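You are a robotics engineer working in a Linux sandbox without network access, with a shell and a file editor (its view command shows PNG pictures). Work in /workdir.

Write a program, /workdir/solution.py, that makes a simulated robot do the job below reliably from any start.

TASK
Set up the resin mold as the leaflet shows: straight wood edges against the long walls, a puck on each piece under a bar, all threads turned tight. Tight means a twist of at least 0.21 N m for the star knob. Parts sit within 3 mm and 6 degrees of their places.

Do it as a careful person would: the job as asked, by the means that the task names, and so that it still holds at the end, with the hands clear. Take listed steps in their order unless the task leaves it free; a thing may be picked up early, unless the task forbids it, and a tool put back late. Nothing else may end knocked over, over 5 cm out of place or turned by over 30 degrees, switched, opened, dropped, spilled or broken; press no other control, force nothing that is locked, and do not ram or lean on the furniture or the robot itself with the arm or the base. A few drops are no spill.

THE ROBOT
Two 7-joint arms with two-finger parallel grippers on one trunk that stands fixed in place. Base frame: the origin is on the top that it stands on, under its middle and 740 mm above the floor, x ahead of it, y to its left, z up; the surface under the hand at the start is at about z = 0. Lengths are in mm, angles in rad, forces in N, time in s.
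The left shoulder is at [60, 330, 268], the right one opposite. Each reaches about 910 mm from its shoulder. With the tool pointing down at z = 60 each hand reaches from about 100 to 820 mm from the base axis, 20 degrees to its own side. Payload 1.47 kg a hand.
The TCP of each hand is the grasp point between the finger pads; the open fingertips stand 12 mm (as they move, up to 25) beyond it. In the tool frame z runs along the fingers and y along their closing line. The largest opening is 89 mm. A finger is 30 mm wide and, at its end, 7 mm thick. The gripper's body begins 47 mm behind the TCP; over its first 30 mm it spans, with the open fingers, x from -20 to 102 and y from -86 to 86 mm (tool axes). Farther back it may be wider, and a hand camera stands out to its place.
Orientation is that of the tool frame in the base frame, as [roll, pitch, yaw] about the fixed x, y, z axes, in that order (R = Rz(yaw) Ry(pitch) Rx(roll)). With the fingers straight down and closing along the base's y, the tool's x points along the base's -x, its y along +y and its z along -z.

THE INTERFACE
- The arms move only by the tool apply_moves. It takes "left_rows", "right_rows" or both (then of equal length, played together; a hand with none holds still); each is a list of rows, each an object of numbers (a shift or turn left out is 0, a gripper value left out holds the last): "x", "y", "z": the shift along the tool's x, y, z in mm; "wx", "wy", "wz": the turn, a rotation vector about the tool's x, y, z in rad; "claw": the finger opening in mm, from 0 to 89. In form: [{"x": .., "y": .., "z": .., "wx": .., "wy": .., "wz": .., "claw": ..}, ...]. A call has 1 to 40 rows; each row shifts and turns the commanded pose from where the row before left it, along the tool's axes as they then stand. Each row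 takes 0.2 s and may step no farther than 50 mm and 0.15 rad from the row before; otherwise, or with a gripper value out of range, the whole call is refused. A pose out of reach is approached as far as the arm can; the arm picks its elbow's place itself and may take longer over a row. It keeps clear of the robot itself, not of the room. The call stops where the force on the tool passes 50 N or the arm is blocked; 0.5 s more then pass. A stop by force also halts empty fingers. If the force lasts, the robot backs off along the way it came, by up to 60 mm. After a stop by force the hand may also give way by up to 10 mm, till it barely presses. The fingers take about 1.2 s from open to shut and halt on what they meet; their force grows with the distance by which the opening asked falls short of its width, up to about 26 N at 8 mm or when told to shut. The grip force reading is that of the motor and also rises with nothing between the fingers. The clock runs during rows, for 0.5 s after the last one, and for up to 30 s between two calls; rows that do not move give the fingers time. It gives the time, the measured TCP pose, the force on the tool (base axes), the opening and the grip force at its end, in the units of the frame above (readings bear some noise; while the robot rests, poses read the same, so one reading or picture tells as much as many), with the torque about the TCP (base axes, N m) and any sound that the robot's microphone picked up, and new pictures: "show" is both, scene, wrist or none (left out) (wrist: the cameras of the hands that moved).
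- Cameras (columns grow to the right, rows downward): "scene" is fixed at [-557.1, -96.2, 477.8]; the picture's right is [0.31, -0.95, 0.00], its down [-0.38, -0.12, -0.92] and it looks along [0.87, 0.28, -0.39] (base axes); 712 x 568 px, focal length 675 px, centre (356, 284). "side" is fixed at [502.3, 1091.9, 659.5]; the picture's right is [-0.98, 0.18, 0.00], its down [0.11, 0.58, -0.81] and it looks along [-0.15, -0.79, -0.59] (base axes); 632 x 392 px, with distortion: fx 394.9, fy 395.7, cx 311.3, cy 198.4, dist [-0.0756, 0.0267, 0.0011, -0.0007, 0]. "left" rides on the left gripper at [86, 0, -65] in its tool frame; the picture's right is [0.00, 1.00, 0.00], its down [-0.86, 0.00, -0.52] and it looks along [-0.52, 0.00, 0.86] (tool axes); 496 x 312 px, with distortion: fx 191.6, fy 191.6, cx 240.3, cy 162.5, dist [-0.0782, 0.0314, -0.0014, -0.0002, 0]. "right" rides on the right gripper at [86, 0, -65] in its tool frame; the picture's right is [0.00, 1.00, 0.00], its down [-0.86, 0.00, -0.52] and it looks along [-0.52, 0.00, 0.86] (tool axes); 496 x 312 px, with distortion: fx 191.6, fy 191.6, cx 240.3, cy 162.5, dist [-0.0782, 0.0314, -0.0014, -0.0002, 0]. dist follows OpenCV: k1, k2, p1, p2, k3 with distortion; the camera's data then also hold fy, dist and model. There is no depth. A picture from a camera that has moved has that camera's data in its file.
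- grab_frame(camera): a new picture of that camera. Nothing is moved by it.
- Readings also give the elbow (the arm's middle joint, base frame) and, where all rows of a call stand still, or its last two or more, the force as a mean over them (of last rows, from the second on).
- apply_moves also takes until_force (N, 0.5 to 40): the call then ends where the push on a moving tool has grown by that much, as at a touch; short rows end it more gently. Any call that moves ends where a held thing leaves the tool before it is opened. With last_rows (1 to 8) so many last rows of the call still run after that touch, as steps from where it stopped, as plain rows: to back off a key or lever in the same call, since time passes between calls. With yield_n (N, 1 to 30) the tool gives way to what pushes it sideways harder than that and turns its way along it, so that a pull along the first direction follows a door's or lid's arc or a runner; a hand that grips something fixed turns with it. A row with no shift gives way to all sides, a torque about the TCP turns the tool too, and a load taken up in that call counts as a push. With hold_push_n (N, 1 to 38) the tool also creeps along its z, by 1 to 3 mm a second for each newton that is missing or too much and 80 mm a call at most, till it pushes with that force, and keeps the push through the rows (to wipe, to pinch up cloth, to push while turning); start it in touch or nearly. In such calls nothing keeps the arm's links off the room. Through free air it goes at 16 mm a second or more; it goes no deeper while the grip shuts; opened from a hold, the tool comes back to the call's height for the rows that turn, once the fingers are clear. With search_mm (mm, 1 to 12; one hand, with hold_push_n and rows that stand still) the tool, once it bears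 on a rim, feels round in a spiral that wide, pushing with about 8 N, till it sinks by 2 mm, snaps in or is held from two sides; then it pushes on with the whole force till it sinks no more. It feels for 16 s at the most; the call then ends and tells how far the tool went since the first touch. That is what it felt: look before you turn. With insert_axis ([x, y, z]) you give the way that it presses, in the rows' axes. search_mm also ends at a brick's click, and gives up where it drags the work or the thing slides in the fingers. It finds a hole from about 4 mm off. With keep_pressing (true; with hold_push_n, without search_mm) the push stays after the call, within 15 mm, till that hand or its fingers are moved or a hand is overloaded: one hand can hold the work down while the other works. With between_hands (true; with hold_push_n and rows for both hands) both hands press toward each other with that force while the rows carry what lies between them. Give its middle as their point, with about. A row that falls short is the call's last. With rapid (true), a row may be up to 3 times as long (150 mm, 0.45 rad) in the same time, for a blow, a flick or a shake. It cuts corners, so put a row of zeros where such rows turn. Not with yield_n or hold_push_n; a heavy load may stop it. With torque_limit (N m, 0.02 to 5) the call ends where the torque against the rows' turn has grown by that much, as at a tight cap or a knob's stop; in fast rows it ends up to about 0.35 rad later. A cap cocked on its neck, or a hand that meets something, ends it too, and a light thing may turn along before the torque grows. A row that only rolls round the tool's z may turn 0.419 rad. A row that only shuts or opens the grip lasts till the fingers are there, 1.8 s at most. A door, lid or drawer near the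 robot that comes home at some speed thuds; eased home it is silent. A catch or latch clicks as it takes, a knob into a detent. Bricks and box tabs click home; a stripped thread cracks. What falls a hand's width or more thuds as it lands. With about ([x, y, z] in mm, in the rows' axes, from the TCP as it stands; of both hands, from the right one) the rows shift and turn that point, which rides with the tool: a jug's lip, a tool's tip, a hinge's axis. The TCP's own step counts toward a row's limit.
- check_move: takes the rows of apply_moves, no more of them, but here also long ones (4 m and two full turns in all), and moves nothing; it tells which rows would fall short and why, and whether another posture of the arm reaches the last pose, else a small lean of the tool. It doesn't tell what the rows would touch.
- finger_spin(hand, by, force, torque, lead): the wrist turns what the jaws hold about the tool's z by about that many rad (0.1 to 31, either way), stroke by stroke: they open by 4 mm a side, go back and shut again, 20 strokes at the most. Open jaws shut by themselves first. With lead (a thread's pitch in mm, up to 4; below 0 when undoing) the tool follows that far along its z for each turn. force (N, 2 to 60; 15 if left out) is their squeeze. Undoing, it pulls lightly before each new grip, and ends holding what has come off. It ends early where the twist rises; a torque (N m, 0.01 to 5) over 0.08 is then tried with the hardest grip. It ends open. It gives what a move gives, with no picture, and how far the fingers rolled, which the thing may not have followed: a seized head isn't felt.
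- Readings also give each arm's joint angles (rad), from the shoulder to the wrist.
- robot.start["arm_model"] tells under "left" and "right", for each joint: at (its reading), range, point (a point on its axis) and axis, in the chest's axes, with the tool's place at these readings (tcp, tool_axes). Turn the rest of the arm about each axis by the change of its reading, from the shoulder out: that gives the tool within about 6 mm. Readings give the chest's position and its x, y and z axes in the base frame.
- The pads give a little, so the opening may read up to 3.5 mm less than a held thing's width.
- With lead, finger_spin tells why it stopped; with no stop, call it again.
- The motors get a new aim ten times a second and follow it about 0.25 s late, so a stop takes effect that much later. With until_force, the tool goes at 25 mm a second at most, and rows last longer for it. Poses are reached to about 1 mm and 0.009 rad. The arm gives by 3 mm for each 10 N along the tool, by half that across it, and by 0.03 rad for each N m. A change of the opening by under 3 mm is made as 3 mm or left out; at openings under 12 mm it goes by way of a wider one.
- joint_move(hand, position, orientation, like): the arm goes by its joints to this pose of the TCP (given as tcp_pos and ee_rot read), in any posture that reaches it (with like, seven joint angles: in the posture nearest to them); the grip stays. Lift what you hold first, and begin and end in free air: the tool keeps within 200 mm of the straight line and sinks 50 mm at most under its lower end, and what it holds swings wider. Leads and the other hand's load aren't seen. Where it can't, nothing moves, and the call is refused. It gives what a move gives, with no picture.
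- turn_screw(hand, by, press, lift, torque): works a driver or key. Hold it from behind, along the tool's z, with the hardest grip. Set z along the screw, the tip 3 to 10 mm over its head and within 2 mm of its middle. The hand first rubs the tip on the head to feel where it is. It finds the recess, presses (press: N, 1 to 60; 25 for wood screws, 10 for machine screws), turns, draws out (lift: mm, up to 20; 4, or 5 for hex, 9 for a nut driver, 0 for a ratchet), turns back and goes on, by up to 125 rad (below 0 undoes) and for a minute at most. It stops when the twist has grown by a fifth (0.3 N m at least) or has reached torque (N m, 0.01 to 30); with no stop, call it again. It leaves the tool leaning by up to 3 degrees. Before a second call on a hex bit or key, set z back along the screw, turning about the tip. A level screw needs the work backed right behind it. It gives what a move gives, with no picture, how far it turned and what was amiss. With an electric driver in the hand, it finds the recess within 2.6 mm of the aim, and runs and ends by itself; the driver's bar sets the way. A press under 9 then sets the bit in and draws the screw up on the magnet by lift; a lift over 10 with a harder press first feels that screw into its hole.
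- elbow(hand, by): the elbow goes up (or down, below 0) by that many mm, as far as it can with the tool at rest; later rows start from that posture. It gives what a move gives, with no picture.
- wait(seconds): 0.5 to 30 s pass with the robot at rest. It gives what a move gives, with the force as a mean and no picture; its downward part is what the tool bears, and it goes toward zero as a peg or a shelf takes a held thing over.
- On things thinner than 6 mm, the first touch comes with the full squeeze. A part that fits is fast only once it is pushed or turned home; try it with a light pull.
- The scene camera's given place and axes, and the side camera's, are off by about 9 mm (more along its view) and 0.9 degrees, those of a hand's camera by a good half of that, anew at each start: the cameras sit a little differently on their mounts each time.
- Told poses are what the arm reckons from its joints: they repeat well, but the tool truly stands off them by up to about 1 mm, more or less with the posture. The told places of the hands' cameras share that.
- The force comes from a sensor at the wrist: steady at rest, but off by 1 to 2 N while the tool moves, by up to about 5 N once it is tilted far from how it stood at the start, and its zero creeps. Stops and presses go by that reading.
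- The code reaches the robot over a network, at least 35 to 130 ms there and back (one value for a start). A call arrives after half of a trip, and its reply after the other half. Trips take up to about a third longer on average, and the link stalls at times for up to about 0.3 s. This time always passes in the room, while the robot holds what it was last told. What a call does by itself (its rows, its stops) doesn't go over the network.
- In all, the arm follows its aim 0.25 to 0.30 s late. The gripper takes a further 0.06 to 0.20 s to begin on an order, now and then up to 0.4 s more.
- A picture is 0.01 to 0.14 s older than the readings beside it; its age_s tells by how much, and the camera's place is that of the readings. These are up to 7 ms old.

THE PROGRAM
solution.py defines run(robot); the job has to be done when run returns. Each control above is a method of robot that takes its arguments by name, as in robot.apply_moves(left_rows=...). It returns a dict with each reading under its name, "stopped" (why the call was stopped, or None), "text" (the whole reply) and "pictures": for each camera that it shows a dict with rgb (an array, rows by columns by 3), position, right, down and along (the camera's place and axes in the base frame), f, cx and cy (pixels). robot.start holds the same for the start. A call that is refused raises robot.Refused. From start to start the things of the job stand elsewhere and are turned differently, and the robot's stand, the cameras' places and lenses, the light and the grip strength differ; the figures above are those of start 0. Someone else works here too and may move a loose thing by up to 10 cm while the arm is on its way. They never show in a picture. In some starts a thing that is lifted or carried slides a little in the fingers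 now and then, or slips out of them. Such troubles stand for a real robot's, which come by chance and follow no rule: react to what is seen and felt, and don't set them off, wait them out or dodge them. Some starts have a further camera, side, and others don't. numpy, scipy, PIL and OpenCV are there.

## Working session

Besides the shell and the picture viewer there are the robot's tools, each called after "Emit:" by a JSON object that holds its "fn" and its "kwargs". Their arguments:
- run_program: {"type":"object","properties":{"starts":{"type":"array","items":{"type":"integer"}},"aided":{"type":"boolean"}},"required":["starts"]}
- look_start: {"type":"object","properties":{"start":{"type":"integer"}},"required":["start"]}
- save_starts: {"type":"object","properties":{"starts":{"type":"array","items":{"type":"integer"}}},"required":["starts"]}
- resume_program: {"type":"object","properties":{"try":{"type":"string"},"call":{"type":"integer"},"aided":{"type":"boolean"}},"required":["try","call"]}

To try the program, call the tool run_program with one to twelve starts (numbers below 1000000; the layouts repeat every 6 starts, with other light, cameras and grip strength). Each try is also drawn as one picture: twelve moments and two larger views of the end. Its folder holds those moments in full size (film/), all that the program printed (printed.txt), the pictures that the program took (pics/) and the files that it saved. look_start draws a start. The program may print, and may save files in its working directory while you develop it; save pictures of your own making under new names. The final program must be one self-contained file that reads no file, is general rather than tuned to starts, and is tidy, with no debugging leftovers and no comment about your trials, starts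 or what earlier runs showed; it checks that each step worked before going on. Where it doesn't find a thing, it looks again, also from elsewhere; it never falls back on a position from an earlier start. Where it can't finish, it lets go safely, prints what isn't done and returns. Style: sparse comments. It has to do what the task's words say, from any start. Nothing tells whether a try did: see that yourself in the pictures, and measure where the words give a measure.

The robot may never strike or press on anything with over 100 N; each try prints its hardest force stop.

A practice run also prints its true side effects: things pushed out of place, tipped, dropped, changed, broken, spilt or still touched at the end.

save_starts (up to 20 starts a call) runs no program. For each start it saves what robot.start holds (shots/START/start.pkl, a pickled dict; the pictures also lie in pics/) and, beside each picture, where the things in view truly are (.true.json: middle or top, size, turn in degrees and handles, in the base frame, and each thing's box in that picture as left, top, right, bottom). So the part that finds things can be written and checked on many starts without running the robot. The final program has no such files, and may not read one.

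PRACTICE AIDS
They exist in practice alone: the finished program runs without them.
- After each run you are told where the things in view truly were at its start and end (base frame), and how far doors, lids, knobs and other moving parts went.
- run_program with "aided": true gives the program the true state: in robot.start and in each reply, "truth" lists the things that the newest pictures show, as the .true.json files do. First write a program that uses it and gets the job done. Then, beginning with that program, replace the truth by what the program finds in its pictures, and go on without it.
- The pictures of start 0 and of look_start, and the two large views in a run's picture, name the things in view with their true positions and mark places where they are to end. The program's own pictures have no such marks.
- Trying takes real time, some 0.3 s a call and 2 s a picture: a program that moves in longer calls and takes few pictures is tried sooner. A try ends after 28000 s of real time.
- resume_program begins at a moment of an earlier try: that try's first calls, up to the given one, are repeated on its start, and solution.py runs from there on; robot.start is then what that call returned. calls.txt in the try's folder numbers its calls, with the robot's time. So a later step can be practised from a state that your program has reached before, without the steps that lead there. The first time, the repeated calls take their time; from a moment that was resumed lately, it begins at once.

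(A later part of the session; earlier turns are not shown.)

```bash
cd /workdir; cat src/m4_world.py src/m5_arm.py
```

```text
# ---------------------------------------------------------------- obstacles

class Part:
    def __init__(self, kind, pose):
        self.kind, self.pose = kind, pose
        self.sure = False
        self.slot = None  # its place on the mold, once it was let go there
        self.done = False
        self.misfits = 0


def headroom(P, room):
    """Distance to the room's wall and the shelf on it, for points that far from the wall."""
    return np.minimum(room, 0.86 * (570 + 0.6 * room - P[..., 2]))


class World:
    """What is known to be in the way. Until the leaflet is found, only the air over seen table is free."""
    LOW, HIGH, CELL = np.array([-500.0, -1100.0, 0.0]), np.array([1200.0, 1100.0, 330.0]), 10.0

    def __init__(self, shoulders):
        self.shoulders = shoulders
        self.parts = []
        self.base = self.leaflet = self.wall = self.clutter = self.unknown = None
        self.cells = grid(self.LOW[:2], self.HIGH[:2], self.CELL)
        self.bare = np.zeros(self.cells.shape[:2], bool)
        self.inset = np.zeros(self.cells.shape[:2])
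        self.surveying = True

    def map_table(self, views):
        """Marks where the table was seen bare, and how far each cell lies inside its outline."""
        self.bare = np.any([v.shows("green", v.project(lifted(self.cells, 0))) for v in views], 0)
        wide = ndimage.binary_opening(self.bare, np.ones((4, 4)))
        labels, count = ndimage.label(ndimage.binary_dilation(wide, iterations=3))
        sizes = np.bincount(labels.ravel())
        seen = wide & (sizes[labels] > 0.2 * sizes[1:].max(initial=1))
        feet = [s[:2] + circle(64) for s in self.shoulders]
        if self.leaflet is None:
            feet += [view.tool[:2, 3] + circle(130) for view in views[:2]]
        hull = cv2.convexHull(np.float32(np.vstack([self.cells[seen], *feet])))[:, 0]
        sides = np.roll(hull, -1, 0) - hull
        normals = unit(sides)[:, ::-1] * [1, -1]
        self.inset = ((hull * normals).sum(1) - self.cells @ normals.T).min(-1)
        if self.leaflet is not None:
            back = normals[np.argmax(norm(sides) * (normals @ self.leaflet[:2, 1] > 0.85))]
            self.wall = np.r_[back, (hull @ back).max()]

    def map_clutter(self, views):
        """Whatever stands on the table unexplained is an obstacle as high as it hides the table."""
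        ground = lifted(self.cells, 1)
        known = np.min([self.stand_distance(ground), self.leaflet_distance(ground) - 8, self.kit_distance(ground)], 0)
        i, j = np.nonzero(~self.bare & (self.inset > 0) & (known > 14))
        heights = np.arange(0, self.HIGH[2], self.CELL)
        P = np.stack([lifted(self.cells[i, j], z + 5) for z in heights], 1)
        hidden = ~np.any([v.shows("green", v.project(P)) for v in views], 0) & (heights < 260)
        filled = np.zeros(self.bare.shape + heights.shape, bool)
        filled[i, j] = np.cumprod(hidden, 1)
        self.unknown = filled[..., 0]
        self.clutter = ndimage.distance_transform_edt(~filled, self.CELL) - 9

    def move_base(self, pose):
        for part in self.parts:
            if part.slot is not None:
                part.pose = pose @ twist(between(self.base, part.pose))
        self.base = pose

    def stand_distance(self, P):
        d = [post_distance(P, -5, 0, 18, 1000), post_distance(P, 0, 0, 47, 105),
             box_distance(P - [-20, 0, 78], (92, 29), 29)]
        for x, y, _ in self.shoulders:
            d += [post_distance(P, x, y, 47, 200), post_distance(P, x, y, 64, 12),
                  box_distance(P - [x - 60, y, 0], (40, 28), 60)]
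        return np.min(d, 0)

    def body_distance(self, P):
        """Distance to the zones about the stand that the robot keeps its hands out of."""
        d = [post_distance(P, -5, 0, 19, 1000), post_distance(P, 0, 0, 56, 65)]
        for x, y, _ in self.shoulders:
            d += [post_distance(P, x, y, 66, 330), post_distance(P, x + 19, y, 0, 85) - 66]
        return np.min(d, 0)

    def leaflet_distance(self, P):
        X = apply(inv(self.leaflet), P)
        face = X[..., 2] * np.cos(1.08) - X[..., 1] * np.sin(1.08)
        return np.maximum(box_distance(X - [0, 130, 0], (216, 132), 275), face - 3) - X[..., 2].clip(0, 150) / 15

    def kit_distance(self, P, skip=()):
        X = apply(inv(self.base), P)
        return np.min([BASE.distance(X), post_distance(abs(X), *STUDS[-1], 3, STUD_TOP)]
                      + [p.kind.distance(apply(inv(p.pose), P)) for p in self.parts if p not in skip], 0)

    def taken(self, P):
        near = np.min([self.stand_distance(P), self.leaflet_distance(P), self.kit_distance(P)], 0)
        return (near < 1.5) | (self.lookup(self.inset, P, 0) <= 0)

    def lookup(self, field, P, outside):
        index = ((P - self.LOW) / self.CELL).reshape(-1, 3).T[:field.ndim]
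        return ndimage.map_coordinates(field, index, order=1, cval=outside).reshape(P.shape[:-1])

    def distance(self, P, skip=()):
        """Distance of points to all that stands on or behind the table."""
        if self.clutter is None:
            own = np.max([190 - norm(P[..., :2] - s[:2]) for s in self.shoulders], 0)
            air = np.minimum(P[..., 2] - 280, headroom(P, self.lookup(self.inset, P, 0)))
            return np.minimum(self.stand_distance(P), np.maximum(air, 2 * own))
        d = np.min([self.stand_distance(P), headroom(P, self.wall[2] - P[..., :2] @ self.wall[:2]),
                    self.leaflet_distance(P), self.lookup(self.clutter, P, 999)], 0)
        low = P[..., 2] < 180
        d[low] = np.minimum(d[low], self.kit_distance(P[low], skip))
        return d


# ---------------------------------------------------------------- arms

AXES = ("x", "y", "z", "wx", "wy", "wz")
SWEEP = np.array([1, 1, 0.7, 0.7, 0.5, 0.5, 0.2])  # how far each joint moves the arm
BARRED = 999.0  # cost of a posture that is not to be tried again


def tool_pose(p, yaw, tilt=0.0):
    """Fingers down, the camera toward yaw and raised by tilt."""
    return frame(rz(yaw) @ DOWN @ ry(tilt), p)


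class Arm:
    def __init__(self, robot, name):
        self.robot, self.name = robot, name
        self.chain = Chain(robot.start, name)
        self.mount = np.zeros(6)
        self.bias = np.zeros(3)  # of the read position, against that told with pictures
        self.green = np.array([115.0, 140.0, 112.0])
        self.world = self.other = self.held = self.in_hand = self.grip = None
        self.shunned = []  # postures that led to trouble
        self.read(robot.start)

    def read(self, reply, expected=None):
        """Takes in the readings. The aim is an estimate of the commanded pose, from which rows count."""
        self.q = np.array(reply[f"{self.name}_joint angles"])
        self.pose = frame(Rot.from_euler("xyz", reply[f"{self.name}_ee_rot"]).as_matrix(),
                          reply[f"{self.name}_tcp_pos"] - self.bias)
        miss = np.zeros(6) if expected is None else between(self.pose, expected)
        self.aim = self.pose @ twist(miss / 2 * (norm(miss[:3]) < 3))
        self.opening = float(np.clip(reply[f"{self.name}_gripper_width"], 0, OPEN))
        self.force = np.array(reply[f"{self.name}_wrist_force"])
        if self.held and (self.opening < self.grip - 5 or "left the tool" in str(reply["stopped"])):
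            part, self.held = self.held, None
            part.sure = False
            raise Trouble(f"the {part.kind.name} slipped out")
        return reply

    # Planning

    def hand_gap(self, T, opening, skip=()):
        balls = hand_balls(opening)
        P = apply(T, balls[:, :3])
        return (np.minimum(self.world.distance(P, skip), self.world.body_distance(P)) - balls[:, 3]).min()

    def outer_balls(self):
        balls = hand_balls(self.opening)
        balls = np.r_[balls[balls[:, 3] > 9], [(0, s * (self.opening / 2 + 4), z, 16) for s in (1, -1) for z in (8, -15)]]
        if self.held is None:
            return balls
        kind = self.held.kind
        r = max(kind.half[1], kind.height / 2) * 1.15
        x = np.linspace(-1, 1, 1 + int(kind.half[0] / 12)) * max(kind.half[0] - r / 2, 0) * bool(kind.ways)
        P = apply(self.in_hand, np.c_[x, 0 * x, 0 * x + kind.height / 2])
        return np.r_[balls, np.c_[P, 0 * x + r]]

    def gaps(self, Q, hand=False, other=False):
        """Clearances of the arm's links in each posture; on request also of the hand, and from the other arm."""
        balls = self.outer_balls()
        C, r = self.chain.balls(Q, balls)
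        link = np.r_[self.chain.link, np.full(len(balls), 6)]
        free = (link > 0) & (hand | (link < 6))
        world = np.minimum(self.world.distance(C[:, free], (self.held,)), C[:, free, 2]) - r[free]
        gaps = [np.where(mine, world, 999) for mine in (link[free] < 6, link[free] == 6)]
        if hand:
            gaps.append(self.world.body_distance(C[:, link == 6]) - r[link == 6] + 12)
        for near, far in ((link < 2, link > 4), (link == 3, link > 5)):
            gaps.append(ball_gaps(C[:, far], r[far], C[:, near], r[near]))
        if other:
            gaps.append(ball_gaps(C, r, *self.other.chain.balls(self.other.q[None], self.other.outer_balls())))
        return np.stack([gap.min(1) for gap in gaps], 1)

    def gap(self, Q, hand=False, other=False):
        return self.gaps(Q, hand, other).min(1)

    def apart(self, Q, others):
        """For each posture of the other arm, its least clearance from this arm in the postures Q."""
        C, r = self.chain.balls(Q, self.outer_balls())
        D, s = self.other.chain.balls(others, self.other.outer_balls())
        return np.array([ball_gaps(C, r, d[None], s).min() for d in D])

    def parks(self):
        """Free postures with the hand drawn in high, in the sector where the arm is now."""
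        turns = np.arange(-2.6, 1.5, 0.25)
        Q = np.array([[self.chain.folded(radius, 325) + [turn, 0, 0, 0, 0, 0, np.clip(self.q[6], -1.5, 1.5)]
                       for radius in (230, 320)] for turn in turns])
        free = self.gap(Q.reshape(-1, 7), True).reshape(-1, 2) > 25
        sectors = ndimage.label(free.any(1))[0]
        x, y, _ = self.pose[:3, 3] - self.chain.shoulder
        own = sectors[np.argmin(abs(turns - self.chain.sign[0] * np.arctan2(y, x)) + 9 * (sectors == 0))]
        return Q[free & (sectors == own)[:, None]]

    def strain(self, Q):
        """Cost of postures that are near a joint's end, near a singularity or far from the present one."""
        weakest = np.linalg.svd(self.chain.jacobian(Q)[0], compute_uv=False)[:, -1]
        elbow = self.chain.frames(Q)[1] - self.chain.shoulder
        return (3 * np.maximum(0, 0.6 - self.chain.slack(Q)) + 8 * np.maximum(0, 0.3 - weakest)
                + (297 - elbow[:, 2]) / 150 + 0.3 * Q[:, 2] ** 2 + 2 * (Q[:, 5] < 0) + 0.1 * norm(Q - self.q)
                + self.dread(Q))

    def dread(self, Q):
        return sum(np.where(norm(Q - q) < 0.3, BARRED, 3 * np.exp(-2 * norm(Q - q) ** 2)) for q in self.shunned)

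    def trace(self, Q, poses):
        """The postures along straight moves through the poses, and the least clearance on the way."""
        track = [Q]
        for A, B in zip(poses, poses[1:]):
            v = between(A, B)
            for t in np.linspace(0, 1, 2 + int(norm(v[:3]) / 35 + norm(v[3:]) / 0.3))[1:]:
                track.append(self.chain.follow(track[-1], A @ twist(v * t)))
        track = np.array(track)
        gap = self.gap(track.reshape(-1, 7)).reshape(len(track), -1).min(0)
        smooth = (self.chain.slack(track).min(0) > 0.2) & (abs(np.diff(track, axis=0, prepend=Q[None])).max((0, 2)) < 0.45)
        arrived = norm(self.chain.frames(track[-1])[3] - poses[-1][:3, 3]) < 1
        return track, np.where(smooth & arrived, gap, -99)

    def station(self, poses, other=False):
        """The best posture at poses[0] for going on through the rest, as (cost, track), or None."""
        Q = self.chain.postures(poses[0])
        if not len(Q) or not len(self.chain.postures(poses[-1], 40)):
            return None
        Q = Q[self.chain.frames(Q)[1][:, 2] > 250]
        if not len(Q):
            return None
        gap = self.gap(Q, other=other)
        cost = self.strain(Q) + crowding(gap)
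        Q = Q[np.argsort(np.where(gap > 10, cost, np.inf))[:(gap > 10).sum()][:48:4]]
        if not len(Q):
            return None
        track, gap = self.trace(Q, poses)
        cost = np.where(gap > 10, self.strain(Q) + crowding(gap), np.inf)
        return (cost.min(), track[:, cost.argmin()]) if cost.min() < BARRED else None

    def route(self, goal):
        """Postures to pass through on the way to the goal, or None."""
        ends = np.array([self.q, goal])
        floor = self.gaps(ends, True, True) - 3
        tips, axes = self.chain.frames(ends)[3:]
        lowest, most_tilt = min(*tips[:, 2], 140) - 30, max(axes[:, 2, 2].max() + 0.3, -0.4 if self.held else 0.5)

        def free(Q):
            margin = (floor + 50 * norm((Q[:, None] - ends) * SWEEP)[..., None]).min(1).clip(max=15)
            p, R = self.chain.frames(Q)[3:]
            return ((self.gaps(Q, True, True) > margin).all(1) & (self.chain.slack(Q) > 0.1)
                    & (R[:, 2, 2] < most_tilt) & (p[:, 2] > lowest))

        def passable(a, b):
            Q = np.linspace(a, b, 3 + int(26 * abs(b - a) @ SWEEP))
            p = self.chain.frames(Q)[3]
            straight = norm(p - np.linspace(p[0], p[-1], len(p))).max() < 150
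            return straight and p[:, 2].min() > min(p[0, 2], p[-1, 2]) - 35 and free(Q[1:-1]).all()

        if passable(*ends):
            return [goal]
        seeds = [ends]
        for _ in range(5):
            seeds.append(np.array([self.chain.follow(q, at(z=50) @ self.chain.pose(q)) for q in seeds[-1]]))
        seeds = np.array(seeds)
        near = np.r_[seeds[1:].reshape(-1, 7), self.samples(seeds, 100, 0.2, np.random.default_rng(0))]
        near = near[free(near)]
        return (shortest(np.r_[ends, near], passable, 60)
                or shortest(np.r_[ends, self.explore(seeds, free)], passable, 900))

    def samples(self, seeds, count, noise, rng):
        """Postures between those near the start and near the goal, and drawn-in ones."""
        t = rng.uniform(-0.1, 1.1, (count, 7)) * 0.4 + rng.uniform(0, 0.6, (count, 1))
        a, b = (seeds[rng.integers(len(seeds), size=count), k] for k in (0, 1))
        Q = a + t * (b - a)
        for q in Q[::3]:
            q[:6] = self.chain.folded(*rng.uniform((200, 260), (420, 400)))[:6] + np.eye(6)[0] * (q[0] + q[2] * np.cos(q[1]))
        return Q + rng.normal(size=(count, 7)) * rng.uniform(0, noise, (count, 1))

    def explore(self, seeds, free):
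        """Grows a tree from each end, and returns the postures along the branches where they meet."""
        rng = np.random.default_rng(1)
        trees = [([q], [0]) for q in seeds[0]]

        def grow(nodes, parents, targets):
            known = np.array(nodes)
            gap = norm((targets[:, None] - known) * SWEEP)
            start, length = gap.argmin(1), gap.min(1)
            t = np.minimum(1, np.arange(1, 15) * 0.04 / (length[:, None] + 1e-9))
            Q = known[start, None] + t[..., None] * (targets - known[start])[:, None]
            steps = np.cumprod(free(Q.reshape(-1, 7)).reshape(t.shape), 1).sum(1)
            moved = np.nonzero(steps > 1)[0]
            nodes += list(Q[moved, steps[moved] - 1])
            parents += list(start[moved])
            return len(known) + np.arange(len(moved)), moved, t[moved, steps[moved] - 1] == 1

        for turn in range(160):
            own, other = trees[turn % 2], trees[1 - turn % 2]
            fresh = grow(*own, self.samples(seeds, 20, 0.3 + turn / 40, rng))[0]
            for _ in range(4):
                if not len(fresh):
                    break
                tips, moved, met = grow(*other, np.array(own[0])[fresh])
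                fresh = fresh[moved]
                if met.any():
                    way = []
                    for (nodes, parents), i in ((own, fresh[met][0]), (other, tips[met][0])):
                        while i:
                            way += list(np.linspace(nodes[i], nodes[parents[i]], 2, endpoint=False))
                            i = parents[i]
                    return np.array(way)
        return np.zeros((0, 7))

    # Moving

    @contextmanager
    def at_risk(self, q):
        """The posture is shunned from now on, unless the block ends well."""
        self.shunned.append(q)
        yield
        self.shunned.pop()

    def call(self, control, **arguments):
        try:
            return getattr(self.robot, control)(**arguments)
        except self.robot.Refused as error:
            raise Trouble(f"{control} was refused: {error}") from error

    def rows(self, rows, **options):
        reply = self.call("apply_moves", **{f"{self.name}_rows": rows}, **options)
        expected = reduce(np.matmul, [twist([row.get(k, 0) for k in AXES]) for row in rows], self.aim)
        self.read(reply, None if reply["stopped"] else expected)
        return reply

    def steps(self, poses, size):
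        rows = []
        for A, B, step in zip((self.aim, *poses), poses, np.broadcast_to(size, len(poses))):
            v = between(A, B)
            count = max(1, int(np.ceil(max(norm(v[:3]) / step, norm(v[3:]) / 0.12))))
            v /= count
            rows += [dict(zip(AXES, [*Rot.from_rotvec(-i * v[3:]).apply(v[:3]).tolist(), *v[3:].tolist()]))
                     for i in range(count)]
        return rows

    def reaches(self, *poses):
        return "fall short" not in self.call("check_move", **{f"{self.name}_rows": self.steps(poses, 20)})["text"]

    def move(self, *poses, size=25.0, **options):
        """Goes straight through the poses, in steps of the given sizes; returns why it stopped early, or None."""
        rows = self.steps(poses, size)
        for i in range(0, len(rows), 40):
            stopped = self.rows(rows[i:i + 40], **options)["stopped"]
            if stopped:
                return stopped
        return None

    def glide(self, *poses, size=25.0, **options):
        stopped = self.move(*poses, size=size, **options)
        if stopped or norm(between(self.pose, poses[-1])[:3]) > 4:
            raise Trouble(f"the {self.name} arm did not arrive: {stopped}")

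    def rise(self):
        if self.pose[2, 3] < 140:
            self.glide(raised(self.aim, 10), raised(self.aim, 150 - self.aim[2, 3]), size=(5, 15))

    def claw(self, opening):
        self.rows([{"claw": float(opening)}, {}])

    def travel(self, goal):
        if (goal == self.q).all():
            return
        with self.at_risk(goal):
            for _ in range(3):
                for q in self.route(goal) or ():
                    self.swing(q)
                    if abs(self.q - q).max() > 0.35:
                        break
                if norm(between(self.pose, self.chain.pose(goal)) * [1, 1, 1, 100, 100, 100]) < 5:
                    return
            raise Trouble(f"the {self.name} arm finds no free way")

    def swing(self, q, splits=2):
        """A joint move. Close to the robot itself those are refused; there the hand goes in short straight moves."""
        T = self.chain.pose(q)
        try:
            reply = self.robot.joint_move(hand=self.name, position=T[:3, 3].tolist(), like=q.tolist(),
                                          orientation=Rot.from_matrix(T[:3, :3]).as_euler("xyz").tolist())
        except self.robot.Refused as error:
            if splits:
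                self.swing((self.q + q) / 2, splits - 1)
                self.swing(q, splits - 1)
            elif self.trace(self.q[None], [self.aim, T])[1][0] > 8 and self.reaches(T):
                self.glide(T)
            else:
                raise Trouble(f"the {self.name} arm cannot go on: {error}") from error
            return
        if self.read(reply)["stopped"]:
            raise Trouble(f"the {self.name} arm was stopped: {reply['stopped']}")

    def look(self):
        view = View(self.rows([{}], show="wrist")["pictures"][self.name], self)
        self.bias += 0.3 * (self.pose - view.tool)[:3, 3]
        return view


def crowding(gap):
    return (np.maximum(0, 50 - gap) / 20) ** 2


def shortest(Q, passable, budget):
    """The shortest way from Q[0] to Q[1] over the other postures; only promising steps are checked."""
    length = norm((Q[:, None] - Q) * SWEEP)
    length = 0.3 + length + 0.15 * length ** 2
    checked = {}
    while len(checked) < budget:
        parent = dijkstra(length, indices=0, return_predecessors=True)[1]
        if parent[1] < 0:
            break
        path = [1]
        while path[0]:
            path.insert(0, parent[path[0]])
        for i, j in zip(path, path[1:]):
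            if (i, j) not in checked:
                checked[i, j] = passable(Q[i], Q[j])
            if not checked[i, j]:
                length[i, j] = length[j, i] = 0
                break
        else:
            return list(Q[path[1:]])
    return None
```

```bash
cd /workdir; sed -n 1,370p src/m6_job.py
```

```text
# ---------------------------------------------------------------- grasps

HOVER = 105.0  # height of a carried part's underside, and of empty fingertips
THREAD = 6.5  # way of a knob from where its thread takes to its seat, in as many turns
TORQUE = 0.32  # N m
WOOD_GAP = 18.0  # room for a finger between a wall and a piece of wood
PUSH_GAP = 18.0  # from a part to the middle of the shut fingers, as they come down beside it
ENTRY = {LONG: STUD_TOP, CROSS: 55, WALNUT: 55, MAPLE: 55, PUCK: 55, BAR: STUD_TOP, KNOB: STUD_TOP}

# Per kind: offset of the best grip, heights of the fingertips above its underside, greatest tilt for fitting it.
GRIPS = {LONG: (0, (18, 27), 0.3), CROSS: (0, (18, 27), 0.3), WALNUT: (10, (11,), 0.3), MAPLE: (-10, (11,), 0.3),
         PUCK: (0, (3.5, 2), 0.6), BAR: (0, (2,), 0.3), KNOB: (0, (6,), 0)}


class Grasp:
    """A tool pose in a part's frame."""

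    def __init__(self, kind, offset, flip, tilt, low, play):
        middle, lows, most_tilt = GRIPS[kind]
        y = kind.points[abs(kind.points[:, 0] - middle - offset) < 15, 1]
        self.width = np.ptp(y) + 2 * (kind is KNOB)
        self.opening = self.width + 2 * play
        tips = (middle + offset, (y.max() + y.min()) / 2, low + 15 * np.sin(abs(tilt)))
        self.pose = tool_pose(tips, flip, tilt) @ at(z=-reach_of_tips(self.width))
        self.holds = kind.ways or tips[2] - offset * np.tan(tilt) < kind.height - 3.5
        self.fits = 0 <= tilt <= most_tilt and abs(offset) <= 0.26 * kind.half[0]
        self.cost = 4 * abs(offset) / kind.half[0] + 4 * abs(tilt) + (low != lows[0]) + (6 - play) / 3


def grasps(kind):
    offsets = np.array([0, -0.125, 0.125, -0.25, 0.25, -0.45, 0.45]) * kind.half[0] * (1 if kind.ways else 2.3)
    if kind in WOOD:
        offsets = np.r_[offsets[:3], np.array([-34, -20, 20, 34]) - GRIPS[kind][0]]
    flips = (0, np.pi) if kind.ways == 1 else (0,)
    options = itertools.product(offsets, flips, (0, 0.26, 0.52, 0.75, -0.35, -0.52), GRIPS[kind][1], (6, 3))
    return sorted((g for g in (Grasp(kind, *option) for option in options) if g.holds), key=lambda g: g.cost)


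def pushes(kind, heading):
    """Costs and tool poses that set the shut fingers behind a part, to push it that way in its own frame."""
    P = lifted(kind.inside, 0) @ rz(heading)
    steady = np.ptp(P[:, 0]) > 17 and not kind.foot
    for aside, flip, tilt in itertools.product((0, -6, 6, -11, 11), (1, -1), (0, 0.3, 0.52, -0.35, -0.52)):
        tips = P[:, 0].min() - 2 - PUSH_GAP, P[:, 1].mean() + aside, 3 + 15 * np.sin(abs(tilt))
        grip = at(yaw=heading) @ tool_pose(tips, flip * np.pi / 2, tilt) @ at(z=-reach_of_tips(0))
        if steady and tips[2] < kind.height - 4:
            yield 4 * abs(tilt) + abs(aside) / 5, grip


def finishing_grips(kind):
    """Costs and tool poses about a knob on its stud, or about a piece of wood together with its wall."""
    if kind is KNOB:
        return [(0, turn @ tool_pose((0, 0, 9 + reach_of_tips(31)), 0)) for turn in kind.turns()]
    return [(4 * tilt, tool_pose((GRIPS[kind][0], -LONG.half[1], 17 + 15 * np.sin(tilt)), flip, tilt)
             @ at(z=-reach_of_tips(OPEN))) for flip in (0, np.pi) for tilt in (0, 0.26)]


def sweep(q):
    """The postures of a wrist that turns a knob."""
    return [np.r_[q[:6], turn] for turn in np.linspace(-2.5, 2.5, 6)]


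def raised(T, by):
    return at(z=by) @ T


class Stop:
    """Where a hand takes or leaves a part: the part's pose and the arm's postures from above it down to it."""

    def __init__(self, cost, pose, track, thing):
        self.cost, self.pose, self.track, self.thing = cost, pose, track, thing


def cheapest(stops):
    return min(filter(None, stops), key=lambda s: s.cost, default=None)


# ---------------------------------------------------------------- the job

class Job:
    def __init__(self, robot):
        self.robot = robot
        self.arms = [Arm(robot, name) for name in ("left", "right")]
        self.world = World([arm.chain.shoulder for arm in self.arms])
        for arm, other in zip(self.arms, self.arms[::-1]):
            arm.world, arm.other = self.world, other
        self.active = self.arms[0]
        self.views = []
        self.ways_in = {}
        self.way_back = None
        self.grasps = {kind: grasps(kind) for kind in GRIPS}

    # Getting about

    def parking(self, arm, postures):
        """Where the other arm may wait while this one goes through the postures, the best place first."""
        other = arm.other
        way = np.concatenate([np.linspace(a, b, 5) for a, b in zip([arm.q, *postures[:-1]], postures)])
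        Q = np.r_[other.q[None], other.parks()]
        moving = np.arange(len(Q)) > 0
        outside = np.maximum(0, -self.world.lookup(self.world.inset, other.chain.frames(Q)[3], -200))
        needed, now = arm.apart(np.array(postures), Q), arm.apart(arm.q[None], Q)
        cost = (crowding(arm.apart(way, Q) / 3) + 2 * crowding(needed) + outside / 100
                + 0.3 * norm(Q - other.q) + (crowding(other.gap(Q, True)) + 1 + other.dread(Q)) * moving)
        return [Q[i] for i in np.argsort(cost) if needed[i] > 10 and (now[i] > 25 or not i)]

    def go(self, arm, goal, later=(), retreat=True):
        other = arm.other
        for park in self.parking(arm, [goal, *later])[:4]:
            was, other.q = other.q, park
            possible = arm.route(goal)
            other.q = was
            if possible and ((park == was).all() or other.route(park)):
                other.travel(park)
                self.active = arm
                return arm.travel(goal)
        for park in self.parking(other, [other.q])[1:2] if retreat else ():
            arm.travel(park)
            return self.go(arm, goal, later, False)
        arm.shunned.append(goal)
        raise Trouble(f"the {arm.name} arm finds no free way")

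    def visit(self, options, parking=True):
        """Brings a hand to the cheapest of the (cost, arm, pose) options that it can reach."""
        best = None
        for cost, arm, T in sorted(options, key=lambda o: o[0]):
            if best and cost > best[0] - 0.5:
                break
            found = arm.station([T], other=not parking) if arm.hand_gap(T, arm.opening) > 25 else None
            if found and arm.gap(found[1], True, not parking)[0] > 20 and (not best or cost + found[0] < best[0]):
                best = cost + found[0], arm, found[1][0]
        if best is None:
            raise Trouble("there is no free pose to look from")
        if parking:
            self.go(best[1], best[2])
        else:
            best[1].travel(best[2])
        return best[1]

    # Looking

    def look(self, arm):
        self.views.append(arm.look())
        return self.views[-1]

    def look_at(self, point, distance=280, arms=None, heading=None):
        options = []
        for arm, yaw, tilt, far in itertools.product(
                arms or self.arms, np.arange(12) * np.pi / 6, (0.5, 0.25, 0, -0.25), (1, 1.3)):
            R = tool_pose((0, 0, 0), yaw, tilt)
            camera = R @ CAMERA
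            T = frame(R[:3, :3], np.r_[point[:2], 10] - camera[:3, 3] - far * distance * camera[:3, 2])
            aside = 0 if heading is None else 3 * (1 - np.cos(yaw - heading))
            options.append((4 * (0.5 - tilt) + 4 * (far - 1) + aside + (arm is not self.active), arm, T))
        return self.look(self.visit(options))

    def look_around(self, headings, spot):
        """Pictures from above everything, over table that has been seen."""
        for yaw, arm in itertools.product(headings, self.arms):
            self.world.map_table(self.views)
            side = np.sign(arm.chain.shoulder[1])
            places = grid((200, -80), (500, 400), 40).reshape(-1, 2)
            try:
                self.visit([(norm(p - spot) / 40, arm, tool_pose((p[0], side * p[1], 330), -side * yaw))
                            for p in places], parking=False)
            except Trouble:
                continue
            self.look(arm)

    def survey(self):
        world = self.world
        for arm in self.arms:
            self.views.append(View(self.robot.start["pictures"][arm.name], arm))
            arm.claw(OPEN)
            if arm.pose[2, 3] < 325:
                arm.glide(raised(arm.pose, 330 - arm.pose[2, 3]))
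        for spot in ((320, 160), (440, 80), (240, 280)):
            self.look_around(np.radians([150, 60, -30, -120]), spot)
            found = detect(self.views, BASE, ((-100, -900), (1000, 900)), lambda P: P[..., 2] < 0)
            if found and found[0][0] > 1.2:
                world.base = calibrate(self.views, found[0][1], self.arms)[0]
                world.leaflet = find_leaflet(self.views, world.base)
                if world.leaflet is not None:
                    break
        else:
            raise Trouble("the base or the leaflet was not found")
        if world.base[:2, 1] @ world.leaflet[:2, 1] < 0:
            world.base = world.base @ at(yaw=np.pi)
        self.update_parts()
        for arm in self.arms:
            for k, distance in enumerate((215, 260, 215, 260)):
                try:
                    self.look_at(world.base[:3, 3], distance, [arm], yaw_of(world.base) + k * np.pi / 2)
                except Trouble:
                    continue
        world.base = calibrate(self.views, world.base, self.arms)[0]
        self.take_stock()

    def update_parts(self):
        """Keeps the parts that are certain, and seeks the others in the pictures at hand."""
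        world = self.world
        world.parts = [p for p in world.parts if p.sure]
        if world.surveying:
            world.map_table(self.views)
        inside = world.cells[world.inset > 0]
        hints = []
        for kind, slots in STEPS:
            missing = len(slots) - sum(p.kind is kind for p in world.parts)
            for score, T in detect(self.views, kind, (inside.min(0), inside.max(0)), world.taken) if missing else ():
                if missing and score > 0.9 and world.taken(apply(T, lifted(kind.inside, 1))).mean() < 0.15:
                    world.parts.append(self.settle(kind, T))
                    missing -= 1
                elif missing:
                    hints.append(T[:2, 3])
        if world.surveying:
            world.map_clutter(self.views)
        return hints

    def settle(self, kind, T):
        """A detection refined in its best pictures."""
        def quality(view):
            return view.closeness(T[:2, 3]) * np.prod(shares(view, kind, T)[:2])

        views = sorted(self.views, key=quality)[-3:]
        T = right_way_round(views, kind, T)
        part = Part(kind, fit_pose(views, kind, T, [3, 3, 0, 0, 0, 0.04 * bool(kind.ways)], (3, 2, 2))[0])
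        part.sure = quality(views[-1]) > 0.4
        return part

    def take_stock(self, near=None):
        """Looks until every part has been seen from close by."""
        world, tried = self.world, []
        total = sum(len(slots) for _, slots in STEPS)
        for _ in range(30):
            hints = self.update_parts()
            spots = [p.pose[:2, 3] for p in world.parts if not p.sure]
            if len(world.parts) < total:
                cells = world.cells[::12, ::12][world.inset[::12, ::12] > 40]
                cells = cells[np.min([norm(cells - s[:2]) for s in world.shoulders], 0) < 850]
                spots += hints + sorted(cells, key=lambda c: norm(c - (world.base[:2, 3] if near is None else near)))
            spots = [s for s in spots if all(norm(s - t) > 110 for t in tried)]
            if not spots:
                break
            group = [p.pose[:2, 3] for p in world.parts if not p.sure and norm(p.pose[:2, 3] - spots[0]) < 200]
            tried.append((spots[0] + np.mean(group + spots[:1], 0)) / 2)
            try:
                self.look_at(tried[-1])
            except Trouble:
                continue
        for part in world.parts:
            part.sure = True
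        world.surveying = False

    # Planning

    def stop(self, arm, grip, pose, opening, thing, skip, extra=()):
        """Plans the way down to a grip on a part at the pose; extra tool poses must be reached afterwards."""
        T = pose @ grip
        if norm(T[:2, 3] - arm.chain.shoulder[:2]) > 950 or not len(arm.chain.postures(T, 40)):
            return None
        rise = HOVER - pose[2, 3]
        gap = min(arm.hand_gap(raised(T, h), opening, skip) for h in np.r_[0, 10, np.linspace(20, rise, 5)])
        if gap < 1 or arm.hand_gap(raised(T, rise), OPEN, skip) < 3:
            return None
        found = arm.station([raised(T, rise), T, *extra])
        if not found:
            return None
        cost, track = found
        near = norm(T[:2, 3] - arm.other.chain.shoulder[:2]) < 480
        apart = arm.apart(track[::2], arm.other.parks()).max(initial=0) if near else 99
        return Stop(cost + max(0, 5 - gap) / 2 + crowding(apart), pose, track, thing) if apart > 15 else None

    def take_stop(self, arm, grasp, parts):
        return cheapest(self.stop(arm, grasp.pose, p.pose @ turn, grasp.opening, p, (p,))
                        for p in parts for turn in p.kind.turns())

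    def leave_stop(self, arm, grasp, kind, slots):
        """The best way to one of the slots; remembered until something moves."""
        if (arm, grasp) not in self.ways_in:
            skip = [p for p in self.world.parts if p.kind is kind and not p.done]
            self.ways_in[arm, grasp] = cheapest(
                self.stop(arm, grasp.pose, self.world.base @ slot @ at(y=WOOD_GAP * (kind in WOOD)) @ turn,
                          grasp.width + 5, slot, skip) for slot in slots for turn in kind.turns())
        return self.ways_in[arm, grasp]

    def direct_plan(self, kind, parts, slots):
        """The cheapest way for one hand to take one of the parts straight to one of the slots."""
        best = None
        for grasp, arm in itertools.product(self.grasps[kind], self.arms):
            if best and grasp.cost > best[0] - 4:
                break
            leave = grasp.fits and self.leave_stop(arm, grasp, kind, slots)
            take = leave and self.take_stop(arm, grasp, parts)
            if take:
                cost = grasp.cost + take.cost + leave.cost + (arm is not self.active)
                if not best or cost < best[0]:
                    best = cost, arm, grasp, take, leave
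        return best

    def plan_from(self, part, pose, slots):
        was, part.pose = part.pose, pose
        plan = self.direct_plan(part.kind, [part], slots)
        part.pose = was
        return plan

    def free_spots(self, part):
        """Poses on bare table with room for the hand all round, the handiest first."""
        world, kind = self.world, part.kind
        cells = world.cells[::3, ::3][world.inset[::3, ::3] > 50]
        reach = np.array([norm(cells - s[:2]) for s in world.shoulders])
        cost = (norm(cells - part.pose[:2, 3]) + norm(cells - world.base[:2, 3])) / 400 + (np.maximum(0, abs(reach - 470) - 170).sum(0)) / 150
        ground = lifted(world.cells, 5)
        room = np.minimum(world.distance(ground, (part,)), world.inset)
        spots = []
        for yaw in np.arange(0, 2 * np.pi, np.pi / 6) if kind.ways else [0]:
            outline = lifted(rim(rectangle(*2 * kind.half), 12)[0], 0) @ rz(yaw).T
            least = world.lookup(room, lifted(cells, 0)[:, None] + outline, 0).min(1)
            turn = 0.3 * (1 - np.cos(yaw - yaw_of(part.pose)))
            spots += [(c + turn + max(0, 60 - g) / 30, at(*p, 0, yaw)) for c, g, p in zip(cost, least, cells) if g > 28]
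        return [T for _, T in sorted(spots, key=lambda s: s[0])]

    def fetch_plan(self, kind, parts, slots):
        """A way to move one of the parts to a spot from which it can go straight to a slot."""
        spots, best = {}, None
        takes = [(grasp, arm, self.take_stop(arm, grasp, [part]))
                 for grasp, arm, part in itertools.product(self.grasps[kind], self.arms, parts)]
        for grasp, arm, take in sorted((t for t in takes if t[2]), key=lambda t: t[0].cost + t[2].cost)[:12]:
            part, tested = take.thing, []
            if part not in spots:
                spots[part] = self.free_spots(part)
            for spot in spots[part][:600]:
                if len(tested) == 4 or (best and grasp.cost + take.cost > best[0] - 9.5):
                    break
                if any(norm(between(spot, T) * [1, 1, 1, 0, 0, 60]) < 70 for T in tested):
                    continue
                leave = cheapest(self.stop(arm, grasp.pose, spot @ turn, grasp.opening, None, (part,))
                                 for turn in kind.turns())
                if leave:
                    tested.append(spot)
                    onward = self.plan_from(part, spot, slots)
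                    cost = onward and grasp.cost + take.cost + leave.cost + onward[0]
                    if onward and (not best or cost < best[0]):
                        best = cost, arm, grasp, take, leave
        return best

    def push_plan(self, kind, parts, slots):
        """A way to push one of the parts along the table to where a hand has room to take it."""
        world, hand_gap, shifts = self.world, self.active.hand_gap, []
        headings = np.linspace(0, 2 * np.pi, 4 if kind.ways else 16, endpoint=False)
        for part, heading, length in itertools.product(parts, headings, (30, 60, 90)):
            shift = length * part.pose[:3, :3] @ rz(heading)[:, 0]
            P = apply(part.pose, lifted(kind.points, 5)) + np.linspace(0, 1, 9)[:, None, None] * shift
            room = np.minimum(world.distance(P, (part,)), world.lookup(world.inset, P, 0)).min(1)
            if room.min() > min(room[0], 6) - 4:
                gain = min(room[-1], 30) + min(world.body_distance(P[-1]).min(), 90) / 2
                shifts.append((gain, part, heading, shift))
        plans = []
        for gain, part, heading, shift in sorted(shifts, key=lambda s: -s[0]):
            options, stroke = [], shift + (PUSH_GAP - 10) * unit(shift)
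            for (cost, grip), arm in itertools.product(pushes(kind, heading), self.arms):
                way = [at(*stroke * t) @ part.pose @ grip for t in (0, 0.25, 0.5, 0.75, 1)]
                if min(hand_gap(T, 0, (part,)) for T in way) > 2:
                    stop = self.stop(arm, grip, part.pose, 0, part, (part,), [way[-1], raised(way[-1], HOVER)])
                    options += [(cost + stop.cost - gain / 5, arm, grip, stop, stroke)] if stop else []
            if options:
                plans.append(min(options, key=lambda o: o[0]))
                if self.plan_from(part, at(*shift) @ part.pose, slots):
                    return plans[-1]
```

```bash
cd /workdir; sed -n 371,720p src/m6_job.py
```

```text
            if len(plans) == 6:
                break
        return min(plans, key=lambda o: o[0], default=None)

    # Handling

    def confirm(self, part, view):
        """Measures a loose part anew; anything unexpected is trouble."""
        kind = part.kind
        seen, coloured, bare = shares(view, kind, part.pose)
        T, spread, count = fit_pose([view], kind, part.pose, [3, 3, 0, 0, 0, 0.04 * bool(kind.ways)], (8, 4, 2, 2))
        if shares(view, kind, T)[1] < 0.7 or count < 10:
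            part.sure = False
            raise Trouble(f"the {kind.name} is not where it was")
        if not kind.ways:
            T = at(*T[:3, 3], yaw_of(part.pose))
        part.pose = T
        return T

    def approach(self, arm, grip, opening, stop, later=()):
        """Brings the hand close over a loose part, with the opening given; returns the grip's pose on the part."""
        part = stop.thing
        turn = inv(part.pose) @ stop.pose
        self.go(arm, stop.track[0], [*stop.track[1:], *later])
        if arm.opening < OPEN - 4:
            arm.claw(OPEN)
        view = self.look(arm)
        T = self.confirm(part, view) @ turn @ grip
        if right_way_round([view], part.kind, part.pose) is not part.pose:
            part.pose = part.pose @ at(yaw=np.pi)
            raise Trouble(f"the {part.kind.name} lies the other way round")
        arm.claw(opening)
        with arm.at_risk(stop.track[0]):
            if not arm.reaches(raised(T, 50), T):
                raise Trouble(f"the {arm.name} hand does not get down to the {part.kind.name}")
            arm.glide(raised(T, 50), raised(T, 36))
        return T

    def take(self, arm, grasp, stop, later):
        part = stop.thing
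        turn = inv(part.pose) @ stop.pose
        self.approach(arm, grasp.pose, grasp.opening, stop, later)
        T = self.confirm(part, self.look(arm)) @ turn @ grasp.pose
        with arm.at_risk(stop.track[0]):
            if arm.hand_gap(T, grasp.opening, (part,)) < 0:
                raise Trouble(f"there is no room for the fingers beside the {part.kind.name}")
            arm.glide(raised(T, 28), T, size=4, until_force=6)
            arm.claw(0)
            if not -4.5 < arm.opening - grasp.width < 2.5:
                raise Trouble(f"the {part.kind.name} was not gripped")
        part.pose = part.pose @ turn
        arm.held, arm.in_hand, arm.grip = part, inv(grasp.pose), arm.opening
        self.way_back = grasp, Stop(0, part.pose, stop.track, None)
        arm.glide(raised(T, 10), raised(T, HOVER), size=(5, 25))

    def push(self, arm, grip, stop, stroke):
        part = stop.thing
        T = self.approach(arm, grip, 0, stop)
        with arm.at_risk(stop.track[0]):
            arm.glide(T, size=4, until_force=6)
            arm.glide(at(*stroke) @ T, size=4, until_force=10)
            arm.glide(at(*-8 * unit(stroke)) @ arm.aim)
            arm.rise()
            arm.claw(OPEN)
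        part.sure, self.views = False, []
        self.look(arm)
        self.take_stock(part.pose[:2, 3] + stroke[:2])

    def measure_held(self, arm, view):
        """Corrects the held part's pose in the hand: slightly, unless the picture shows that it slid."""
        kind, expected = arm.held.kind, view.tool @ arm.in_hand
        turns = np.r_[1, 1, 1, np.full(3, bool(kind.ways))]
        T, _, count = fit_pose([view], kind, expected, turns * [0.5, 0.4, 0.3, 0.002, 0.002, 0.004], (3, 2, 2), "all")
        slid, _, more = fit_pose([view], kind, expected, turns * [3, 0.5, 3, 0.004, 0.05, 0.008], (12, 6, 3, 2), "all")
        log("held", between(expected, T), count, between(expected, slid), more)
        moved = more > 1.3 * count + 3 and (kind.ways or norm(between(expected, slid)) > 2)
        arm.in_hand = inv(view.tool) @ (slid if moved else T)

    def measure_mold(self, view):
        """Refits the base and what sits loosely on its studs; tells whether the picture bears that out."""
        world = self.world
        walls = [p for p in world.parts if p.kind in (LONG, BAR) and p.slot is not None]

        def model(y):
            T = world.base @ twist(y[:6])
            poses = [T @ p.slot @ at(dx, dy, 0, turn) for p, (dx, dy, turn) in zip(walls, y[6:].reshape(-1, 3))]
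            return [(view, view.pose, pose) for pose in (T, *poses)]

        sigma = [1, 1, 0.5, 0.001, 0.001, 0.01] + [0.4, 0.4, 0.005] * len(walls)
        x, spread, count = robust_fit(model, len(sigma), [BASE] + [p.kind for p in walls], sigma, (6, 3, 2), "top")
        log("base", x[:6], count, spread[:2])
        if count < 40 or spread[:2].max() > 0.93:
            return False
        world.move_base(world.base @ at(x[0], x[1], 0, x[5]))
        for wall, (dx, dy, turn) in zip(walls, x[6:].reshape(-1, 3)):
            wall.pose = world.base @ wall.slot @ at(dx, dy, 0, turn)
        return True

    def place_of(self, kind, slot):
        """Where a slot is now; cross walls and wood go by the long walls."""
        T = self.world.base @ slot
        if kind not in (CROSS, *WOOD):
            return T
        ends = [apply(p.pose @ inv(p.slot), np.array([slot[0, 3], p.slot[1, 3], 0]))
                for p in self.world.parts if p.kind is LONG]
        left, right = sorted(apply(inv(self.world.base), np.array(ends)).tolist(), key=lambda p: -p[1])
        x, y, _ = np.add(left, right) / 2
        return self.world.base @ at(x, y, 0, (right[0] - left[0]) / 136) @ at(-slot[0, 3]) @ slot

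    def leave(self, arm, grasp, stop):
        """Sets the held part down in its slot, or on the table; where it does not go in, feels round for the place."""
        part, slot = arm.held, stop.thing
        kind, fitting = part.kind, slot is not None
        offset = inv(self.world.base @ slot) @ stop.pose if fitting else None
        entry = ENTRY[kind] - stop.pose[2, 3] if fitting else 0
        screwing = kind is KNOB and fitting
        later = [*stop.track[1:], *(sweep(stop.track[-1]) if screwing else ())]
        self.go(arm, stop.track[0], later)
        for attempt, nudge in enumerate([(0, 0), (0, 0), *circle(1.2, 6), *circle(2.2, 8)], not fitting):
            view = self.look(arm)
            self.measure_held(arm, view)
            if fitting and not self.measure_mold(view) and not attempt:
                if self.find_mold([arm]) > 4:
                    raise Trouble("the base was moved")
                self.go(arm, stop.track[0], later)
            goal = self.place_of(kind, slot) @ offset if fitting else stop.pose
            T = goal @ at(*nudge) @ inv(arm.in_hand)
            log("off", between(raised(T, arm.pose[2, 3] - T[2, 3]), arm.pose))
            with arm.at_risk(stop.track[0]):
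                if attempt == (not fitting) and not arm.reaches(raised(T, entry + 12), T):
                    raise Trouble(f"the {arm.name} hand does not get down with the {kind.name}")
            arm.move(raised(T, entry + 12), raised(T, entry + 4), size=(5, 2), until_force=6)
            if attempt and self.lower(arm, raised(T, THREAD * screwing)) < (3.5 if screwing else 10):
                break
            if attempt:
                arm.glide(raised(arm.aim, T[2, 3] + entry + 12 - arm.aim[2, 3]), size=8)
        else:
            raise Trouble(f"the {kind.name} did not go in")
        part.pose, part.slot, arm.held = goal, slot, None
        if screwing:
            self.tighten(arm)
        else:
            arm.claw(grasp.width + 5)
        self.inspect(arm, part, kind not in WOOD)

    def inspect(self, arm, part, finished):
        """Rises from a part that was let go, and measures whether it sits where it should."""
        kind = part.kind
        arm.glide(raised(arm.aim, 10), raised(arm.aim, HOVER - part.pose[2, 3]), size=(5, 25))
        view = self.look(arm)
        if part.slot is None:
            self.confirm(part, view)
            return
        self.measure_mold(view)
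        place, turns = self.place_of(kind, part.slot), bool(kind.ways)
        guess = place if finished else part.pose
        T, _, count = fit_pose([view], kind, guess, [2, 2, 0, 0, 0, 0.03 * turns], (6, 3, 2))
        high = between(guess, fit_pose([view], kind, guess, [1, 1, 3, 0, 0.03, 0.03 * turns], (6, 3, 2), "all")[0])
        off = between(place, T)
        log("free z", high)
        log("left at", off, count, np.array(shares(view, kind, T)))
        # Studs and grooves set the place of the rest, provided that they are down.
        aside = norm(off[:2]) if kind is PUCK else off[1] if kind in WOOD else 0
        error = max(aside, high[2] + abs(high[4]) * kind.half[0] / 2 - 1.5) - 0.4 * part.misfits
        part.done = finished and error < 1.8
        part.pose = place if part.done else T
        if finished and not part.done:
            part.misfits += 1
            log("misfit", error)
            if kind not in (KNOB, *WOOD):
                part.slot = None

    def lower(self, arm, T):
        """Goes down as long as a light push gets it further; tells how far above T it ends."""
        for force in (5, 8, 10):
            drop = arm.aim[2, 3] - T[2, 3]
            marks = [max(drop - 8, 6), 6, -6] if drop > 6 else [-6]
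            arm.move(*[raised(arm.aim, h - drop) for h in marks], size=(1.2, 4, 1.5)[-len(marks):], until_force=force)
            left = arm.pose[2, 3] - T[2, 3]
            log("left", left)
            if left < 2 or left > drop - 0.6 or (left < 10 and force > 5):
                break
        return left

    def finish(self, part):
        """Presses a piece of wood against its wall, or takes hold of a knob again to tighten it."""
        kind, mold = part.kind, [p for p in self.world.parts if p.slot is not None]
        place = self.place_of(kind, part.slot)
        options = [(cost + (arm is not self.active), arm, grip, self.stop(arm, grip, place, OPEN, part, mold))
                   for arm in self.arms for cost, grip in finishing_grips(kind)]
        options = [(cost + stop.cost, arm, grip, stop) for cost, arm, grip, stop in options if stop]
        if not options:
            raise Trouble(f"no hand gets to the {kind.name} on the mold")
        arm, grip, stop = min(options, key=lambda o: o[0])[1:]
        self.go(arm, stop.track[0], sweep(stop.track[-1]) if kind is KNOB else stop.track[1:])
        arm.claw(OPEN if kind in WOOD else 45)
        if not self.measure_mold(self.look(arm)) and self.find_mold([arm]) > 4:
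            raise Trouble("the base was moved")
        self.go(arm, stop.track[0])
        place = self.place_of(kind, part.slot)
        T = place @ grip
        with arm.at_risk(stop.track[0]):
            if kind is KNOB:
                self.retighten(arm, T)
            else:
                self.pinch(arm, T, between(place, part.pose)[1] * place[:3, 1], kind)
        self.inspect(arm, part, True)

    def pinch(self, arm, T, gap, kind):
        """Sets one finger behind a piece of wood and one outside its wall, and shuts the gap between the two."""
        span = 2 * kind.half[1] + 2 * LONG.half[1]
        start = at(*unit(gap) * max(0, norm(gap) + 3 - (OPEN - span) / 2)) @ T
        arm.glide(raised(start, 55))
        arm.glide(start, size=4, until_force=6)
        arm.move(T, size=2, until_force=10)
        arm.claw(0)
        log("pinch", arm.opening - span, arm.force)
        if not -4.5 < arm.opening - span < 1:
            raise Trouble(f"the {kind.name} does not lie against its wall")
        arm.claw(span + 6)

    def retighten(self, arm, T):
        arm.glide(raised(T, 30))
        arm.glide(T, size=4, until_force=6)
        arm.read(arm.call("finger_spin", hand=arm.name, by=-2, lead=-1.0))
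        arm.claw(0)
        self.tighten(arm)

    def tighten(self, arm):
        """Runs the knob down in long strokes of the wrist, then turns it tight."""
        step, way = np.pi / 8, arm.chain.sign[6]
        for _ in range(int(2.5 * THREAD)):
            count = int((2.5 - way * arm.q[6]) / step)
            if count > 0 and arm.rows([{"wz": step}] * count, torque_limit=0.1)["stopped"]:
                break
            count = int((2.5 + way * arm.q[6]) / step) // 2 * 2
            arm.rows([{"claw": 40.0}, {"z": count / 16}] + [{"wz": -step}] * count + [{"claw": 0.0}, {}])
            log("stroke", arm.pose[:3, 3], arm.q[6], arm.opening, arm.force)
        for _ in range(4):
            reply = arm.read(arm.call("finger_spin", hand=arm.name, by=12, torque=TORQUE, lead=1.0))
            log("spin", arm.pose[:3, 3], reply["stopped"], reply.get("fingers rolled"))
            if "torque asked" in str(reply["stopped"]):
                return
        raise Trouble("the star knob did not get tight")

    def advance(self, kind, slots):
        """Moves one part of the kind onward."""
        world = self.world
        parts = [p for p in world.parts if p.kind is kind and not p.done]
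        for part in parts:
            if part.slot is not None:
                return self.finish(part)
        parts = [p for p in parts if p.pose[2, 3] > 5] or parts
        self.ways_in = {}
        plan = self.direct_plan(kind, parts, slots)
        ways_in = any(self.ways_in.values())
        plan = plan or (ways_in and self.fetch_plan(kind, parts, slots))
        if plan:
            arm, grasp, take, leave = plan[1:]
            log(kind.name, arm.name, take.pose[:2, 3].round(), "->", leave.pose[:2, 3].round(), "slot" if leave.thing is not None else "spot",
                  round(grasp.cost, 1), round(take.cost, 1), round(leave.cost, 1), take.track[-1], leave.track[-1])
            self.take(arm, grasp, take, leave.track[[0, -1]])
            return self.leave(arm, grasp, leave)
        plan = ways_in and self.push_plan(kind, parts, slots)
        if plan:
            log("push plan", plan[0], plan[1].name, plan[3].pose[:2, 3], plan[4][:2], plan[3].track[-1])
            return self.push(*plan[1:])
        for arm in self.arms:
            arm.shunned.clear()
        raise Trouble(f"no hand can bring a {kind.name} to its place")

    def find_mold(self, arms=None):
        """Seeks the mold about its last place, and tells how far it has moved."""
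        world, was = self.world, self.world.base
        view = self.look_at(world.base[:3, 3], 330, arms)
        found = detect([view], BASE, (world.base[:2, 3] - 290, world.base[:2, 3] + 290), lambda P: P[..., 2] < 0, "solid")
        for score, T in found[:1]:
            if T[:2, 0] @ world.base[:2, 0] < 0:
                T = T @ at(yaw=np.pi)
            fits = [fit_pose([view], BASE, guess, [8, 8, 0, 0, 0, 0.05], (8, 4, 2), "top") for guess in (world.base, T)]
            log("mold", score, [f[2] for f in fits], between(world.base, max(fits, key=lambda f: f[2])[0]))
            world.move_base(max(fits, key=lambda f: f[2])[0])
        return norm(between(was, world.base) * [1, 1, 1, 0, 0, 100])

    def recover(self):
        """Puts back what is held, lifts the hand clear, and finds the mold and the parts near the hand anew."""
        arm = self.active
        if arm.held:
            arm.rise()
            self.leave(arm, *self.way_back)
        near = arm.pose[:2, 3]
        arm.claw(min(OPEN, arm.opening + 5))
        arm.rise()
        arm.claw(OPEN)
        self.views = []
        self.look(arm)
        self.find_mold()
        for part in self.world.parts:
            if part.slot is None and norm(part.pose[:2, 3] - near) < 220:
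                part.sure = False
        self.take_stock(near)

    def open_slots(self, slots):
        return [s for s in slots if not any(p.slot is s and p.done for p in self.world.parts)]

    def work(self):
        troubled = False
        for kind, slots in STEPS:
            for arm in self.arms:
                arm.shunned.clear()
            for _ in range(4 * len(slots) + 8):
                if not self.open_slots(slots):
                    break
                try:
                    if troubled:
                        self.recover()
                    troubled = False
                    log("@")
                    self.advance(kind, self.open_slots(slots))
                except (Trouble, ValueError) as trouble:
                    log("trouble", trouble)
                    print(f"Trying again: {trouble}")
                    troubled = True
            if self.open_slots(slots):
                raise Trouble(f"a {kind.name} could not be fitted")

    def let_go(self):
        """Sets down what is still held, right where it is, and takes the hand clear."""
        arm = self.active
        if arm.held:
            arm.move(raised(arm.aim, -(arm.aim @ arm.in_hand)[2, 3] - 5), size=4, until_force=5)
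            arm.held = None
        if arm.pose[2, 3] < 140:
            arm.claw(min(OPEN, arm.opening + 5))
            arm.rise()


def run(robot):
    job = Job(robot)
    try:
        job.survey()
        job.work()
    except (Trouble, ValueError) as trouble:
        print(f"Stopped: {trouble}")
    try:
        job.let_go()
    except Trouble as trouble:
        print(f"The hand may not be clear: {trouble}")
    missing = [f"{len(job.open_slots(slots))} x {kind.name}" for kind, slots in STEPS if job.open_slots(slots)]
    print("Not done: " + ", ".join(missing) if missing else "The mold is set up.")
```

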